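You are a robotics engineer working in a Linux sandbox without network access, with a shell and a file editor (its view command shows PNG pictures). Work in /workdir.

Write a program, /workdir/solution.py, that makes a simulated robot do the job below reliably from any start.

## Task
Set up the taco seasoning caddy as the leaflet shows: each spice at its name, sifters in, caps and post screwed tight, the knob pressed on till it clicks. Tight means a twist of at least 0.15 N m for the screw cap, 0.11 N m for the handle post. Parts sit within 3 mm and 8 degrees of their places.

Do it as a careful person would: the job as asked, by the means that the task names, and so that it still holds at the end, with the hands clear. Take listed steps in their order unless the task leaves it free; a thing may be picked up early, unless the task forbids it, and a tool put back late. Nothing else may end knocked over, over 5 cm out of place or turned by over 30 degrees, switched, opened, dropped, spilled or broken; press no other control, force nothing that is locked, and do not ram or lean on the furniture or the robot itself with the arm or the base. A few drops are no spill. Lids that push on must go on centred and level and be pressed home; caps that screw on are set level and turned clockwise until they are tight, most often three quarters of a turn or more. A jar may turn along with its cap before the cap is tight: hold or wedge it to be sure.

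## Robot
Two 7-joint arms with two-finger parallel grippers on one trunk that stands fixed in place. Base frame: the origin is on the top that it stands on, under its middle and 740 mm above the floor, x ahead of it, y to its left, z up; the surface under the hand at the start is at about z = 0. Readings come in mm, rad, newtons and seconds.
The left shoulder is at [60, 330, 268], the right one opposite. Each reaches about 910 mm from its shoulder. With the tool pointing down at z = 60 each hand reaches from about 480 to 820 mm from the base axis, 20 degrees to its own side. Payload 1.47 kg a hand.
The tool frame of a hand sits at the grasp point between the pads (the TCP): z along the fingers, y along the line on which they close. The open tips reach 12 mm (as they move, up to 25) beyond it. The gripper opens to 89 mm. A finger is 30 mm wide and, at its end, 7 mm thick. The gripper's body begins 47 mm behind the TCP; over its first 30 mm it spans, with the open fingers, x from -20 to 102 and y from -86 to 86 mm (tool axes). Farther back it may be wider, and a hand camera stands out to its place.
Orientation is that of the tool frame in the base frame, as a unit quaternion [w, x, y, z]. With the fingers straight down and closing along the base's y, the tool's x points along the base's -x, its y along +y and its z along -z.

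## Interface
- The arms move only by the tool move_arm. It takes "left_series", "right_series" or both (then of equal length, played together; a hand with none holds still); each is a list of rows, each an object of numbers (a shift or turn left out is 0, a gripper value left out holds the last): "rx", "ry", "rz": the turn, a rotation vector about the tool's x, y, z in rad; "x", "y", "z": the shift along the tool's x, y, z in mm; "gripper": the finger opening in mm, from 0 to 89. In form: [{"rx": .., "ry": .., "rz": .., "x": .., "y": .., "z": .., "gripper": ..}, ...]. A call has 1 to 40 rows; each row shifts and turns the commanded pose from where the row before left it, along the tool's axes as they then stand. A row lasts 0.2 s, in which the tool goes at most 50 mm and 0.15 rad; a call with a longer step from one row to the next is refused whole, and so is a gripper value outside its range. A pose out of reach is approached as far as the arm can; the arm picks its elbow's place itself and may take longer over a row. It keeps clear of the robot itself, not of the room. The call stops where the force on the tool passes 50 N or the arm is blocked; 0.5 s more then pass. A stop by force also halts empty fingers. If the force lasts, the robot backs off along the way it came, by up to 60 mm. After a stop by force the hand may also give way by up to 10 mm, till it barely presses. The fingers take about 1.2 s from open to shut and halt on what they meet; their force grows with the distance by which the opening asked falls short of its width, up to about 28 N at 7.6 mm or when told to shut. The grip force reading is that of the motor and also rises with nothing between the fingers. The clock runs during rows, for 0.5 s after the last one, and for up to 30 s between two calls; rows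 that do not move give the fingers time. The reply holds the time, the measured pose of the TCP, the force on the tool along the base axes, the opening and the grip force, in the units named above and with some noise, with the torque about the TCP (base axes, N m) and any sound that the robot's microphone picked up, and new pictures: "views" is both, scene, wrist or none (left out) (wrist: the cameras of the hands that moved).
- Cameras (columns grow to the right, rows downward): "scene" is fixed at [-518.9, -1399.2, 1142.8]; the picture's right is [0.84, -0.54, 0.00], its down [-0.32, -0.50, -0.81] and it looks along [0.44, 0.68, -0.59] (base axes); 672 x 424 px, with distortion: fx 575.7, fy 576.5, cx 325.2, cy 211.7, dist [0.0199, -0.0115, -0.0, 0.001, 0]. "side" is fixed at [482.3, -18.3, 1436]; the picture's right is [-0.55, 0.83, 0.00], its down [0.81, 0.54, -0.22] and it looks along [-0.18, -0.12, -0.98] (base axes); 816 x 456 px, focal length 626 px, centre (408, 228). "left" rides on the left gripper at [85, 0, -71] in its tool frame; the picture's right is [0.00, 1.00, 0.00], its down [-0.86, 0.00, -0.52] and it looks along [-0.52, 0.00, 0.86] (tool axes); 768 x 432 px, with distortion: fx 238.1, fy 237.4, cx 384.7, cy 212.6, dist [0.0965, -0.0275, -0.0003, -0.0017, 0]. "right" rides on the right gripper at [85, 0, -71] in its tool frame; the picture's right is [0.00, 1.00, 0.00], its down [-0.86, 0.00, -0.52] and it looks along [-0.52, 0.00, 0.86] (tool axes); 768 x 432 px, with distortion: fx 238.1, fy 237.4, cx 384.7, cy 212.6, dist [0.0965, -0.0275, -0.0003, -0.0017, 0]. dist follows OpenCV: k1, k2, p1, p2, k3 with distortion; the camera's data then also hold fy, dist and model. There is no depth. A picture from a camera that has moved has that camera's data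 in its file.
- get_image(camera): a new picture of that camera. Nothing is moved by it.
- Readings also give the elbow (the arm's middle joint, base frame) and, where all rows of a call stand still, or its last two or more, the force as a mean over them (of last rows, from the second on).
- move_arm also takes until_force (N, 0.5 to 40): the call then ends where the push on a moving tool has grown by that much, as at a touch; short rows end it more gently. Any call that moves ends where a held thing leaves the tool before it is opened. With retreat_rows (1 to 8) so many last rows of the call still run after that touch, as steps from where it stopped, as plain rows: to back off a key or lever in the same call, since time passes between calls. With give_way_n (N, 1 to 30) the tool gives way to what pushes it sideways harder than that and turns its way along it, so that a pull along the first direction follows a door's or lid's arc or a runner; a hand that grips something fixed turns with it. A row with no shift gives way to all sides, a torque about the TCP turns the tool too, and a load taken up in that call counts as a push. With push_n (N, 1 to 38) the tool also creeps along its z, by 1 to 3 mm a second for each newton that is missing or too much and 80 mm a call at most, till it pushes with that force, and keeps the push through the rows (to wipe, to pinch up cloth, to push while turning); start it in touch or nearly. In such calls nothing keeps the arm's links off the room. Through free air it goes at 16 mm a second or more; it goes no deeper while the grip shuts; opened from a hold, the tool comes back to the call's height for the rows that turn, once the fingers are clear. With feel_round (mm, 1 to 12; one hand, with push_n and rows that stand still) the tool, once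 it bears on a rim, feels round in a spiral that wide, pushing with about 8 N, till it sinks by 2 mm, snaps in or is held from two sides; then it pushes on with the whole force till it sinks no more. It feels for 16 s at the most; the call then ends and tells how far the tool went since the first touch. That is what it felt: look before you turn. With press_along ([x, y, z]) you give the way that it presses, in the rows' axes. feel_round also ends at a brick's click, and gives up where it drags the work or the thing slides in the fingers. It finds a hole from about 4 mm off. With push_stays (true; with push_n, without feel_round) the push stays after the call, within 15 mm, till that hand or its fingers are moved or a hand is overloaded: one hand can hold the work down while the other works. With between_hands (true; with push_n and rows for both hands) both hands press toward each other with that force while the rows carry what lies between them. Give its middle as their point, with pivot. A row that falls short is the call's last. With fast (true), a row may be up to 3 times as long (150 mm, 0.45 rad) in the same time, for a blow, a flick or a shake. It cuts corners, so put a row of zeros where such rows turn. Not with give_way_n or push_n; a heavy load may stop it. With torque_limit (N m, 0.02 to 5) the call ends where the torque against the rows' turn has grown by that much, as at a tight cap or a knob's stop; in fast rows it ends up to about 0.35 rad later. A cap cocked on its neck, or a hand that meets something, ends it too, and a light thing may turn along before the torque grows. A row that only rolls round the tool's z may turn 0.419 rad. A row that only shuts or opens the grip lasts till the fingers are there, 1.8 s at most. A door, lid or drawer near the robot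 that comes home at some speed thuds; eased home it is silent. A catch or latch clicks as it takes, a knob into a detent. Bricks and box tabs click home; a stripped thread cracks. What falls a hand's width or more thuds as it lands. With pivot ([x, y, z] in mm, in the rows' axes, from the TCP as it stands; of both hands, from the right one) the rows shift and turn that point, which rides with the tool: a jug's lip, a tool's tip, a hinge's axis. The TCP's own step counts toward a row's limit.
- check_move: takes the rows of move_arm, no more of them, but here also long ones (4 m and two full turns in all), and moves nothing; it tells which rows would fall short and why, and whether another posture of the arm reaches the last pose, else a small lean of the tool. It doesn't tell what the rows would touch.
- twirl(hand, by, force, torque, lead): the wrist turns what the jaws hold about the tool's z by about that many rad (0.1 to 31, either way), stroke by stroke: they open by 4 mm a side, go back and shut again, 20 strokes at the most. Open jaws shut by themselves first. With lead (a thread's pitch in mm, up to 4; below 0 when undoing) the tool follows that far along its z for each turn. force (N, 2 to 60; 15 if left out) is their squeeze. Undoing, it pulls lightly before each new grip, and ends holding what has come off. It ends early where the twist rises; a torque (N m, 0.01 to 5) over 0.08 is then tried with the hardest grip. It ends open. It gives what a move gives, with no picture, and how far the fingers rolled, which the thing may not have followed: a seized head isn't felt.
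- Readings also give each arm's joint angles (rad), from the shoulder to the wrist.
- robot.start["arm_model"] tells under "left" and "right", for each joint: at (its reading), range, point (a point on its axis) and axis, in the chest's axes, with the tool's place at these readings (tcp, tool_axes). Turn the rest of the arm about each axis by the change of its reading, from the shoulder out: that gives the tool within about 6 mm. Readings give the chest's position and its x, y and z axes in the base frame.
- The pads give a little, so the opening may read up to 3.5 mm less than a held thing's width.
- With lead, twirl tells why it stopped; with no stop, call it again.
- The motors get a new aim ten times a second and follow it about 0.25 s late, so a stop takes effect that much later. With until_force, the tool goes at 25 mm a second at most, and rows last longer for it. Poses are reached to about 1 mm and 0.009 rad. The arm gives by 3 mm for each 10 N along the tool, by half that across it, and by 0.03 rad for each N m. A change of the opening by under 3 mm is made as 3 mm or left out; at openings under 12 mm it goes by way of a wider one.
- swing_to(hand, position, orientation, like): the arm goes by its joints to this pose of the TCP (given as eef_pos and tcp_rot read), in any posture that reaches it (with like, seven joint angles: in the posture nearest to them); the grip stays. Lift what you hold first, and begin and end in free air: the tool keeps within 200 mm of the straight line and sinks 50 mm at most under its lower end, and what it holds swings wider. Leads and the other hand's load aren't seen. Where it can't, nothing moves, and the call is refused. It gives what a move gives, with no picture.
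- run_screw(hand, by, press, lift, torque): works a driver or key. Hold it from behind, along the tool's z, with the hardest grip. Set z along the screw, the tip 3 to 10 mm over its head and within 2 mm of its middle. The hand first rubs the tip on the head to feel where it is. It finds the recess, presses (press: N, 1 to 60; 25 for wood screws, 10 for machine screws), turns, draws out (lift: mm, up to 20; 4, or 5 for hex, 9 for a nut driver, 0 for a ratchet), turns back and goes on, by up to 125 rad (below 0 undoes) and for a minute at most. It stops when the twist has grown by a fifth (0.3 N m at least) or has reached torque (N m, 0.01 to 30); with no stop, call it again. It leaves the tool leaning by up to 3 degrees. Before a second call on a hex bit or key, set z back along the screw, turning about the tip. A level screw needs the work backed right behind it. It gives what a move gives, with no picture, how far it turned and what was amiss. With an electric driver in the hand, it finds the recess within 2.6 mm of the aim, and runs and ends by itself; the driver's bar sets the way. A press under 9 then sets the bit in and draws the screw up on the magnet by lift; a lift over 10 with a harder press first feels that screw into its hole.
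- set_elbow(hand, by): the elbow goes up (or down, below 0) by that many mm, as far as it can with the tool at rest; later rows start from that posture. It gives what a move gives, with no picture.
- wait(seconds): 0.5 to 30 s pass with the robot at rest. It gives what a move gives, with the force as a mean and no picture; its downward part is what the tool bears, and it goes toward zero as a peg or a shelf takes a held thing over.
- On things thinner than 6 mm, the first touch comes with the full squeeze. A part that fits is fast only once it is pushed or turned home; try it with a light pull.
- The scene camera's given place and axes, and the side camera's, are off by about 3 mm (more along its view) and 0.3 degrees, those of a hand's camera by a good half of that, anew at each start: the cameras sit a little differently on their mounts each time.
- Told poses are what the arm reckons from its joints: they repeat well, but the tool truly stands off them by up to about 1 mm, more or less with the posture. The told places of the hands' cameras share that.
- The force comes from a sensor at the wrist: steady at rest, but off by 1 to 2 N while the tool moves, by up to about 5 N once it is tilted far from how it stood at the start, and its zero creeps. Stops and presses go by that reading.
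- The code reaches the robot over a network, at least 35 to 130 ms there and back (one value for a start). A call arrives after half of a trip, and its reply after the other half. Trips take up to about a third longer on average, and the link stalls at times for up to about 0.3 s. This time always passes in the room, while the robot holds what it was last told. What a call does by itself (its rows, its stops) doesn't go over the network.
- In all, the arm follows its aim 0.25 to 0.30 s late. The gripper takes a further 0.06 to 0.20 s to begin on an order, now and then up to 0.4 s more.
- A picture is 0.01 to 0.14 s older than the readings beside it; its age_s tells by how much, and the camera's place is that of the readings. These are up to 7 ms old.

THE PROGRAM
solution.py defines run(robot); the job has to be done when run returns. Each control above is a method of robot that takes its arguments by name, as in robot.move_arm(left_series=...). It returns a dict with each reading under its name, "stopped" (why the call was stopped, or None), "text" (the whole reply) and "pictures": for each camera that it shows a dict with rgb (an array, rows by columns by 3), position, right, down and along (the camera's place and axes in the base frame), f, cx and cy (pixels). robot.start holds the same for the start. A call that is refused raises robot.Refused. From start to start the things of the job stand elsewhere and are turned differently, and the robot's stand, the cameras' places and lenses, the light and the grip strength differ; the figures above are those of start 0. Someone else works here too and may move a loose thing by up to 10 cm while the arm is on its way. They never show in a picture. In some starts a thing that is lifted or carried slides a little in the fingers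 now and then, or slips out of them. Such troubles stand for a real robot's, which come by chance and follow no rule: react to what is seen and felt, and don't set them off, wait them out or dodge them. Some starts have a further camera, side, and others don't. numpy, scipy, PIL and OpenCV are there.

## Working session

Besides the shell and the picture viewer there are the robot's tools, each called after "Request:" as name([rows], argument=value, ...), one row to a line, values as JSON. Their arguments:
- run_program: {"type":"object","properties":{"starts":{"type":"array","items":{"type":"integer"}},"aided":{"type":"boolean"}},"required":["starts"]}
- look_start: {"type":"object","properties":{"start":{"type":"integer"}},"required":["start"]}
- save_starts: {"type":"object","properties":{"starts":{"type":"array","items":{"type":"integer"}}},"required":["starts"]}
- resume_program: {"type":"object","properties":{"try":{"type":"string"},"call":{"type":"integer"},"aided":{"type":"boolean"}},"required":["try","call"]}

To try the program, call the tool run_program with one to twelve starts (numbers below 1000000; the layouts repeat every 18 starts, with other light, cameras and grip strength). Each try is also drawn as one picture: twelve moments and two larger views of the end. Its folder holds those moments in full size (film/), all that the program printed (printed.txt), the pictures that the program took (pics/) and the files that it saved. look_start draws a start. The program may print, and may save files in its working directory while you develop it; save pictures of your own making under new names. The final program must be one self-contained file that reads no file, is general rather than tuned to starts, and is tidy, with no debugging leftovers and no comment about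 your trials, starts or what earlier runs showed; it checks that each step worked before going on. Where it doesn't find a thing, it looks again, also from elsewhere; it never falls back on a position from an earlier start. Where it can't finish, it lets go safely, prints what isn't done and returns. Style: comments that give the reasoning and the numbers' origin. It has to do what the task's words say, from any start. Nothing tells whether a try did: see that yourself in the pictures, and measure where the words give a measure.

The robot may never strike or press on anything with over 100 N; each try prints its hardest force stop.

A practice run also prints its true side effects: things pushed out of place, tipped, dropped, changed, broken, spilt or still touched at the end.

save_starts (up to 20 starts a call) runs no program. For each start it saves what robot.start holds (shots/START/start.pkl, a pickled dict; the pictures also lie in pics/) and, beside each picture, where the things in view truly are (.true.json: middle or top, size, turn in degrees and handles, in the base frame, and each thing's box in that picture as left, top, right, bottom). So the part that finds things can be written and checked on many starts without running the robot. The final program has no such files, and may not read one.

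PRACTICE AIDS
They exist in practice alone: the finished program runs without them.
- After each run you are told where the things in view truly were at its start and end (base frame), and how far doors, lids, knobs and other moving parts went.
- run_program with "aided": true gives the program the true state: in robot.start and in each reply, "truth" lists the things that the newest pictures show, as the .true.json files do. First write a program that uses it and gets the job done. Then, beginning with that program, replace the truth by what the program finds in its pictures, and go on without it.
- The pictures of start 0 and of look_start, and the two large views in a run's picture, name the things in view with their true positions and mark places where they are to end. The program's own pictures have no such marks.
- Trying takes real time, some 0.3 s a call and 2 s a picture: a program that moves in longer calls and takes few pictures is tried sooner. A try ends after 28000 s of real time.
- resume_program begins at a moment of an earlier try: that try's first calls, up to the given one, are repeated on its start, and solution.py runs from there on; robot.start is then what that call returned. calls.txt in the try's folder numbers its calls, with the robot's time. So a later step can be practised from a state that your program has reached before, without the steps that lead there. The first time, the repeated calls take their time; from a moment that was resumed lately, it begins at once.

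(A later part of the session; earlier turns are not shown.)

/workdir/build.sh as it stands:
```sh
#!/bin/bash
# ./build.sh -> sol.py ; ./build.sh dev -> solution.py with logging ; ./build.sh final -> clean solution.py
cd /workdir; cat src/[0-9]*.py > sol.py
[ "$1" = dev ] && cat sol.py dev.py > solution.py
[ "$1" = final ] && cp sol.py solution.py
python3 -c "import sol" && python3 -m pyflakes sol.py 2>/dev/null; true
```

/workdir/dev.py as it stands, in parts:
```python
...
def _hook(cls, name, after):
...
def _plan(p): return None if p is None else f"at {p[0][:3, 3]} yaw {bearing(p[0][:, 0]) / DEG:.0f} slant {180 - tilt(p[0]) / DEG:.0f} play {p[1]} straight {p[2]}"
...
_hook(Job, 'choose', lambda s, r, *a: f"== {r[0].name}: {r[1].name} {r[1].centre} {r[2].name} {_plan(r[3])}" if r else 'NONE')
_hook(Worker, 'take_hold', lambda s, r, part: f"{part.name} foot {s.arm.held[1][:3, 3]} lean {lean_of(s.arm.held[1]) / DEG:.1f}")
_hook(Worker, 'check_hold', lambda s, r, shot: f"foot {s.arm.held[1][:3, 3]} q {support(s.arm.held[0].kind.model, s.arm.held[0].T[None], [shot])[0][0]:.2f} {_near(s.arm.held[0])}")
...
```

Request:
run_program(starts=[367094,814193,188851,455622,825059,702931,934127])

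```text
start 367094: the program ran to its end; ended at 1015 s after 486 calls; force stops 0; side effects: none; picture: runs/028_start367094/film.png
truly, at the start (base frame, mm): chilli shaker middle [459.0, 175.0, 48.0], turned -152.0 degrees; cumin shaker middle [320.0, 340.0, 48.0], turned -145.0 degrees; paprika shaker middle [223.0, 239.0, 48.0], turned 111.0 degrees; garlic shaker middle [169.0, 162.0, 41.0], turned -114.0 degrees; oregano shaker middle [471.0, 249.0, 48.0], turned 104.0 degrees; sifter insert middle [224.0, -164.0, 14.0], turned -172.0 degrees; sifter insert middle [173.0, -144.0, 7.0], turned -176.0 degrees; sifter insert middle [290.0, -319.0, 14.0], turned 64.0 degrees; sifter insert middle [223.0, -227.0, 14.0], turned -27.0 degrees; sifter insert middle [301.0, -156.0, 14.0], turned -46.0 degrees; screw cap middle [383.0, -190.0, 19.0], turned -90.0 degrees; screw cap middle [383.0, -265.0, 19.0], turned -90.0 degrees; screw cap middle [337.0, -419.0, 12.0], turned 93.0 degrees; screw cap middle [492.0, -196.0, 17.0], turned 105.0 degrees; screw cap middle [448.0, -265.0, 19.0], turned -90.0 degrees; handle post middle [440.0, 340.0, 76.0], turned -90.0 degrees
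truly, at the end (base frame, mm): chilli shaker middle [278.0, 1.0, 63.0], turned 177.0 degrees; cumin shaker middle [323.0, -62.0, 63.0], turned -110.0 degrees; paprika shaker middle [397.0, -38.0, 63.0], turned 144.0 degrees; garlic shaker middle [397.0, 40.0, 63.0], turned -146.0 degrees; oregano shaker middle [323.0, 64.0, 63.0], turned 105.0 degrees; sifter insert middle [323.0, -62.0, 103.0], turned -179.0 degrees; sifter insert middle [324.0, 64.0, 103.0], turned -176.0 degrees; sifter insert middle [397.0, -38.0, 103.0], turned 53.0 degrees; sifter insert middle [398.0, 40.0, 103.0], turned -23.0 degrees; sifter insert middle [278.0, 2.0, 103.0], turned -49.0 degrees; screw cap middle [278.0, 1.0, 102.0], turned -180.0 degrees; screw cap middle [323.0, -62.0, 102.0], turned -178.0 degrees; screw cap middle [397.0, 40.0, 102.0], turned 56.0 degrees; screw cap middle [323.0, 64.0, 102.0], turned 4.0 degrees; screw cap middle [397.0, -38.0, 102.0], turned 169.0 degrees; handle post middle [344.0, 1.0, 91.0], turned 73.0 degrees
The caddy is set up.

start 814193: the program ran to its end; ended at 1054 s after 494 calls; force stops 0; side effects: none; picture: runs/028_start814193/film.png
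truly, at the start (base frame, mm): chilli shaker middle [367.0, 251.0, 48.0], turned -59.0 degrees; cumin shaker middle [200.0, 336.0, 45.0], turned 9.0 degrees; paprika shaker middle [270.0, 265.0, 48.0], turned -90.0 degrees; garlic shaker middle [177.0, 148.0, 41.0], turned 46.0 degrees; oregano shaker middle [468.0, 272.0, 48.0], turned -94.0 degrees; sifter insert middle [319.0, -346.0, 14.0], turned -15.0 degrees; sifter insert middle [177.0, -172.0, 7.0], turned -90.0 degrees; sifter insert middle [249.0, -191.0, 14.0], turned -49.0 degrees; sifter insert middle [317.0, -190.0, 14.0], turned -90.0 degrees; sifter insert middle [262.0, -287.0, 14.0], turned 51.0 degrees; screw cap middle [383.0, -190.0, 19.0], turned -90.0 degrees; screw cap middle [383.0, -265.0, 19.0], turned -90.0 degrees; screw cap middle [397.0, -365.0, 19.0], turned -31.0 degrees; screw cap middle [481.0, -198.0, 19.0], turned 127.0 degrees; screw cap middle [448.0, -265.0, 19.0], turned -90.0 degrees; handle post middle [440.0, 340.0, 76.0], turned -90.0 degrees
truly, at the end (base frame, mm): chilli shaker middle [277.0, 2.0, 63.0], turned -90.0 degrees; cumin shaker middle [322.0, -61.0, 63.0], turned -110.0 degrees; paprika shaker middle [395.0, -36.0, 63.0], turned -128.0 degrees; garlic shaker middle [396.0, 41.0, 63.0], turned 33.0 degrees; oregano shaker middle [322.0, 65.0, 63.0], turned -75.0 degrees; sifter insert middle [277.0, 2.0, 103.0], turned -16.0 degrees; sifter insert middle [322.0, 65.0, 103.0], turned -94.0 degrees; sifter insert middle [323.0, -60.0, 103.0], turned -55.0 degrees; sifter insert middle [396.0, -36.0, 103.0], turned -98.0 degrees; sifter insert middle [396.0, 42.0, 103.0], turned 54.0 degrees; screw cap middle [277.0, 2.0, 102.0], turned 174.0 degrees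; screw cap middle [322.0, -61.0, 102.0], turned 168.0 degrees; screw cap middle [395.0, -36.0, 102.0], turned -142.0 degrees; screw cap middle [322.0, 65.0, 102.0], turned 26.0 degrees; screw cap middle [396.0, 41.0, 102.0], turned 170.0 degrees; handle post middle [342.0, 3.0, 91.0], turned 60.0 degrees
The caddy is set up.

start 188851: the program ran to its end; ended at 1082 s after 531 calls; force stops 0; side effects: none; picture: runs/028_start188851/film.png
truly, at the start (base frame, mm): chilli shaker middle [456.0, 119.0, 48.0], turned 12.0 degrees; cumin shaker middle [181.0, 247.0, 41.0], turned 159.0 degrees; paprika shaker middle [175.0, 92.0, 41.0], turned -77.0 degrees; garlic shaker middle [329.0, 216.0, 48.0], turned -99.0 degrees; oregano shaker middle [466.0, 181.0, 48.0], turned 175.0 degrees; sifter insert middle [289.0, -310.0, 14.0], turned 105.0 degrees; sifter insert middle [252.0, -365.0, 14.0], turned -90.0 degrees; sifter insert middle [176.0, -333.0, 7.0], turned -85.0 degrees; sifter insert middle [174.0, -272.0, 7.0], turned 69.0 degrees; sifter insert middle [315.0, -413.0, 14.0], turned -32.0 degrees; screw cap middle [383.0, -290.0, 19.0], turned -90.0 degrees; screw cap middle [383.0, -365.0, 19.0], turned -90.0 degrees; screw cap middle [356.0, -486.0, 17.0], turned 124.0 degrees; screw cap middle [448.0, -290.0, 19.0], turned -90.0 degrees; screw cap middle [480.0, -374.0, 19.0], turned 33.0 degrees; handle post middle [465.0, 245.0, 76.0], turned -97.0 degrees
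truly, at the end (base frame, mm): chilli shaker middle [279.0, -100.0, 63.0], turned -2.0 degrees; cumin shaker middle [325.0, -163.0, 63.0], turned 160.0 degrees; paprika shaker middle [398.0, -139.0, 63.0], turned -128.0 degrees; garlic shaker middle [398.0, -61.0, 63.0], turned -55.0 degrees; oregano shaker middle [325.0, -37.0, 63.0], turned -164.0 degrees; sifter insert middle [325.0, -162.0, 103.0], turned 101.0 degrees; sifter insert middle [279.0, -99.0, 103.0], turned -92.0 degrees; sifter insert middle [325.0, -37.0, 103.0], turned -85.0 degrees; sifter insert middle [399.0, -139.0, 103.0], turned 18.0 degrees; screw cap middle [325.0, -163.0, 102.0], turned 164.0 degrees; screw cap middle [279.0, -100.0, 102.0], turned 166.0 degrees; screw cap middle [325.0, -37.0, 102.0], turned 68.0 degrees; screw cap middle [398.0, -139.0, 102.0], turned 159.0 degrees; screw cap middle [398.0, -61.0, 102.0], turned -58.0 degrees; handle post middle [345.0, -100.0, 91.0], turned 32.0 degrees; handle knob middle [345.0, -100.0, 159.0], turned 142.0 degrees
the CUMIN is not where it was seen; looking again
The caddy is set up.

start 455622: the program ran to its end; ended at 1025 s after 584 calls; force stops 0; side effects: none; picture: runs/028_start455622/film.png
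truly, at the start (base frame, mm): chilli shaker middle [364.0, 345.0, 48.0], turned -85.0 degrees; cumin shaker middle [178.0, 339.0, 41.0], turned -46.0 degrees; paprika shaker middle [282.0, 235.0, 48.0], turned 19.0 degrees; garlic shaker middle [166.0, 219.0, 41.0], turned 124.0 degrees; oregano shaker middle [450.0, 272.0, 48.0], turned 87.0 degrees; sifter insert middle [299.0, -203.0, 14.0], turned 50.0 degrees; sifter insert middle [175.0, -147.0, 7.0], turned 120.0 degrees; sifter insert middle [242.0, -289.0, 14.0], turned -4.0 degrees; sifter insert middle [300.0, -353.0, 14.0], turned 89.0 degrees; sifter insert middle [174.0, -228.0, 7.0], turned -26.0 degrees; screw cap middle [383.0, -190.0, 19.0], turned -90.0 degrees; screw cap middle [383.0, -265.0, 19.0], turned -90.0 degrees; screw cap middle [408.0, -397.0, 15.0], turned 24.0 degrees; screw cap middle [448.0, -190.0, 19.0], turned -90.0 degrees; screw cap middle [474.0, -297.0, 19.0], turned -44.0 degrees; handle post middle [458.0, 345.0, 76.0], turned -93.0 degrees
truly, at the end (base frame, mm): chilli shaker middle [280.0, 0.0, 63.0], turned -180.0 degrees; cumin shaker middle [325.0, -62.0, 63.0], turned 162.0 degrees; paprika shaker middle [399.0, -39.0, 63.0], turned -36.0 degrees; garlic shaker middle [398.0, 39.0, 63.0], turned 126.0 degrees; oregano shaker middle [408.0, 193.0, 28.0], turned 104.0 degrees; sifter insert middle [299.0, -203.0, 14.0], turned 50.0 degrees; sifter insert middle [175.0, -147.0, 7.0], turned 120.0 degrees; sifter insert middle [242.0, -289.0, 14.0], turned -4.0 degrees; sifter insert middle [300.0, -353.0, 14.0], turned 89.0 degrees; sifter insert middle [174.0, -228.0, 7.0], turned -26.0 degrees; screw cap middle [383.0, -190.0, 19.0], turned -90.0 degrees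; screw cap middle [383.0, -265.0, 19.0], turned -90.0 degrees; screw cap middle [408.0, -397.0, 15.0], turned 24.0 degrees; screw cap middle [448.0, -190.0, 19.0], turned -90.0 degrees; screw cap middle [474.0, -297.0, 19.0], turned -44.0 degrees; handle post middle [458.0, 345.0, 76.0], turned -93.0 degrees
the OREGANO slipped in the fingers; looking again
the pose of the OREGANO is unclear; looking again
the pose of the OREGANO is unclear; looking again
the pose of the OREGANO is unclear; looking again
the pose of the OREGANO is unclear; looking again
the pose of the OREGANO is unclear; looking again
the pose of the OREGANO is unclear; looking again
no shaker is to be found or grasped; looking again
no shaker is to be found or grasped; looking again
Stopped: no shaker is to be found or grasped
Not done: sifter of CHILLI, cap of CHILLI, sifter of PAPRIKA, cap of PAPRIKA, sifter of CUMIN, cap of CUMIN, sifter of GARLIC, cap of GARLIC, OREGANO, sifter of OREGANO, cap of OREGANO, post, knob

start 825059: the program ran to its end; ended at 1166 s after 611 calls; force stops 0; side effects: none; picture: runs/028_start825059/film.png
truly, at the start (base frame, mm): chilli shaker middle [404.0, 256.0, 48.0], turned 89.0 degrees; cumin shaker middle [245.0, 242.0, 48.0], turned 49.0 degrees; paprika shaker middle [177.0, 60.0, 41.0], turned 176.0 degrees; garlic shaker middle [263.0, 98.0, 48.0], turned 47.0 degrees; oregano shaker middle [478.0, 145.0, 48.0], turned 162.0 degrees; sifter insert middle [279.0, -293.0, 14.0], turned -92.0 degrees; sifter insert middle [243.0, -348.0, 14.0], turned 30.0 degrees; sifter insert middle [252.0, -440.0, 14.0], turned -90.0 degrees; sifter insert middle [175.0, -355.0, 7.0], turned -113.0 degrees; sifter insert middle [174.0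, -273.0, 7.0], turned 157.0 degrees; screw cap middle [383.0, -290.0, 19.0], turned -90.0 degrees; screw cap middle [383.0, -365.0, 19.0], turned -90.0 degrees; screw cap middle [319.0, -473.0, 19.0], turned -119.0 degrees; screw cap middle [448.0, -290.0, 19.0], turned -90.0 degrees; screw cap middle [457.0, -417.0, 19.0], turned -22.0 degrees; handle post middle [462.0, 238.0, 76.0], turned -91.0 degrees
truly, at the end (base frame, mm): chilli shaker middle [279.0, -99.0, 63.0], turned -92.0 degrees; cumin shaker middle [324.0, -162.0, 63.0], turned -20.0 degrees; paprika shaker middle [398.0, -138.0, 63.0], turned 143.0 degrees; garlic shaker middle [398.0, -60.0, 63.0], turned 34.0 degrees; oregano shaker middle [324.0, -36.0, 63.0], turned -165.0 degrees; sifter insert middle [279.0, -99.0, 103.0], turned -95.0 degrees; sifter insert middle [324.0, -162.0, 103.0], turned 25.0 degrees; sifter insert middle [398.0, -138.0, 103.0], turned -100.0 degrees; sifter insert middle [324.0, -36.0, 103.0], turned -113.0 degrees; sifter insert middle [399.0, -60.0, 103.0], turned 161.0 degrees; screw cap middle [398.0, -60.0, 102.0], turned 172.0 degrees; screw cap middle [398.0, -138.0, 102.0], turned 177.0 degrees; screw cap middle [324.0, -36.0, 102.0], turned 139.0 degrees; screw cap middle [279.0, -99.0, 102.0], turned 168.0 degrees; screw cap middle [324.0, -162.0, 102.0], turned -111.0 degrees; handle post middle [345.0, -99.0, 91.0], turned -21.0 degrees
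the CHILLI slipped in the fingers; looking again
the CUMIN slipped in the fingers; looking again
the CUMIN is not where it was seen; looking again
The caddy is set up.

start 702931: the program ran to its end; ended at 1156 s after 582 calls; force stops 0; side effects: none; picture: runs/028_start702931/film.png
truly, at the start (base frame, mm): chilli shaker middle [456.0, 119.0, 48.0], turned 12.0 degrees; cumin shaker middle [181.0, 247.0, 41.0], turned 159.0 degrees; paprika shaker middle [175.0, 92.0, 41.0], turned -77.0 degrees; garlic shaker middle [330.0, 216.0, 48.0], turned -99.0 degrees; oregano shaker middle [466.0, 181.0, 48.0], turned 175.0 degrees; sifter insert middle [289.0, -310.0, 14.0], turned 105.0 degrees; sifter insert middle [252.0, -365.0, 14.0], turned -90.0 degrees; sifter insert middle [176.0, -334.0, 7.0], turned -85.0 degrees; sifter insert middle [174.0, -272.0, 7.0], turned 69.0 degrees; sifter insert middle [315.0, -413.0, 14.0], turned -32.0 degrees; screw cap middle [383.0, -290.0, 19.0], turned -90.0 degrees; screw cap middle [383.0, -365.0, 19.0], turned -90.0 degrees; screw cap middle [356.0, -486.0, 17.0], turned 124.0 degrees; screw cap middle [448.0, -290.0, 19.0], turned -90.0 degrees; screw cap middle [480.0, -374.0, 19.0], turned 33.0 degrees; handle post middle [465.0, 245.0, 76.0], turned -97.0 degrees
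truly, at the end (base frame, mm): chilli shaker middle [280.0, -100.0, 63.0], turned 89.0 degrees; cumin shaker middle [325.0, -162.0, 63.0], turned 162.0 degrees; paprika shaker middle [399.0, -139.0, 63.0], turned -129.0 degrees; garlic shaker middle [399.0, -61.0, 63.0], turned -54.0 degrees; oregano shaker middle [324.0, -38.0, 63.0], turned -163.0 degrees; sifter insert middle [399.0, -139.0, 103.0], turned 97.0 degrees; sifter insert middle [325.0, -162.0, 103.0], turned -93.0 degrees; sifter insert middle [325.0, -37.0, 103.0], turned -83.0 degrees; sifter insert middle [399.0, -61.0, 103.0], turned 75.0 degrees; sifter insert middle [280.0, -100.0, 103.0], turned -33.0 degrees; screw cap middle [325.0, -162.0, 102.0], turned 166.0 degrees; screw cap middle [280.0, -100.0, 102.0], turned 169.0 degrees; screw cap middle [324.0, -38.0, 102.0], turned 70.0 degrees; screw cap middle [399.0, -139.0, 102.0], turned 160.0 degrees; screw cap middle [399.0, -61.0, 102.0], turned -60.0 degrees; handle post middle [345.0, -100.0, 91.0], turned -43.0 degrees
the CHILLI slipped in the fingers; looking again
the CHILLI was set down for a better grasp; looking again
The caddy is set up.

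start 934127: the program ran to its end; ended at 1013 s after 490 calls; force stops 0; side effects: none; picture: runs/028_start934127/film.png
truly, at the start (base frame, mm): chilli shaker middle [367.0, 251.0, 48.0], turned -59.0 degrees; cumin shaker middle [200.0, 336.0, 45.0], turned 9.0 degrees; paprika shaker middle [270.0, 265.0, 48.0], turned -90.0 degrees; garlic shaker middle [177.0, 148.0, 41.0], turned 46.0 degrees; oregano shaker middle [468.0, 272.0, 48.0], turned -94.0 degrees; sifter insert middle [319.0, -346.0, 14.0], turned -15.0 degrees; sifter insert middle [177.0, -172.0, 7.0], turned -90.0 degrees; sifter insert middle [249.0, -191.0, 14.0], turned -49.0 degrees; sifter insert middle [317.0, -190.0, 14.0], turned -90.0 degrees; sifter insert middle [262.0, -287.0, 14.0], turned 51.0 degrees; screw cap middle [383.0, -190.0, 19.0], turned -90.0 degrees; screw cap middle [383.0, -265.0, 19.0], turned -90.0 degrees; screw cap middle [397.0, -365.0, 19.0], turned -31.0 degrees; screw cap middle [481.0, -198.0, 19.0], turned 127.0 degrees; screw cap middle [448.0, -265.0, 19.0], turned -90.0 degrees; handle post middle [440.0, 340.0, 76.0], turned -90.0 degrees
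truly, at the end (base frame, mm): chilli shaker middle [279.0, 0.0, 63.0], turned -90.0 degrees; cumin shaker middle [325.0, -62.0, 63.0], turned -108.0 degrees; paprika shaker middle [399.0, -39.0, 63.0], turned -128.0 degrees; garlic shaker middle [399.0, 39.0, 63.0], turned 35.0 degrees; oregano shaker middle [325.0, 63.0, 63.0], turned -75.0 degrees; sifter insert middle [279.0, 1.0, 103.0], turned -5.0 degrees; sifter insert middle [325.0, 62.0, 104.0], turned -102.0 degrees; sifter insert middle [326.0, -62.0, 103.0], turned -53.0 degrees; sifter insert middle [399.0, -38.0, 103.0], turned -98.0 degrees; sifter insert middle [399.0, 39.0, 103.0], turned 56.0 degrees; screw cap middle [279.0, 0.0, 102.0], turned 173.0 degrees; screw cap middle [399.0, 39.0, 102.0], turned 169.0 degrees; screw cap middle [399.0, -39.0, 102.0], turned -125.0 degrees; screw cap middle [325.0, 63.0, 102.0], turned 67.0 degrees; screw cap middle [325.0, -62.0, 102.0], turned 170.0 degrees; handle post middle [345.0, 0.0, 91.0], turned 57.0 degrees
The caddy is set up.
```

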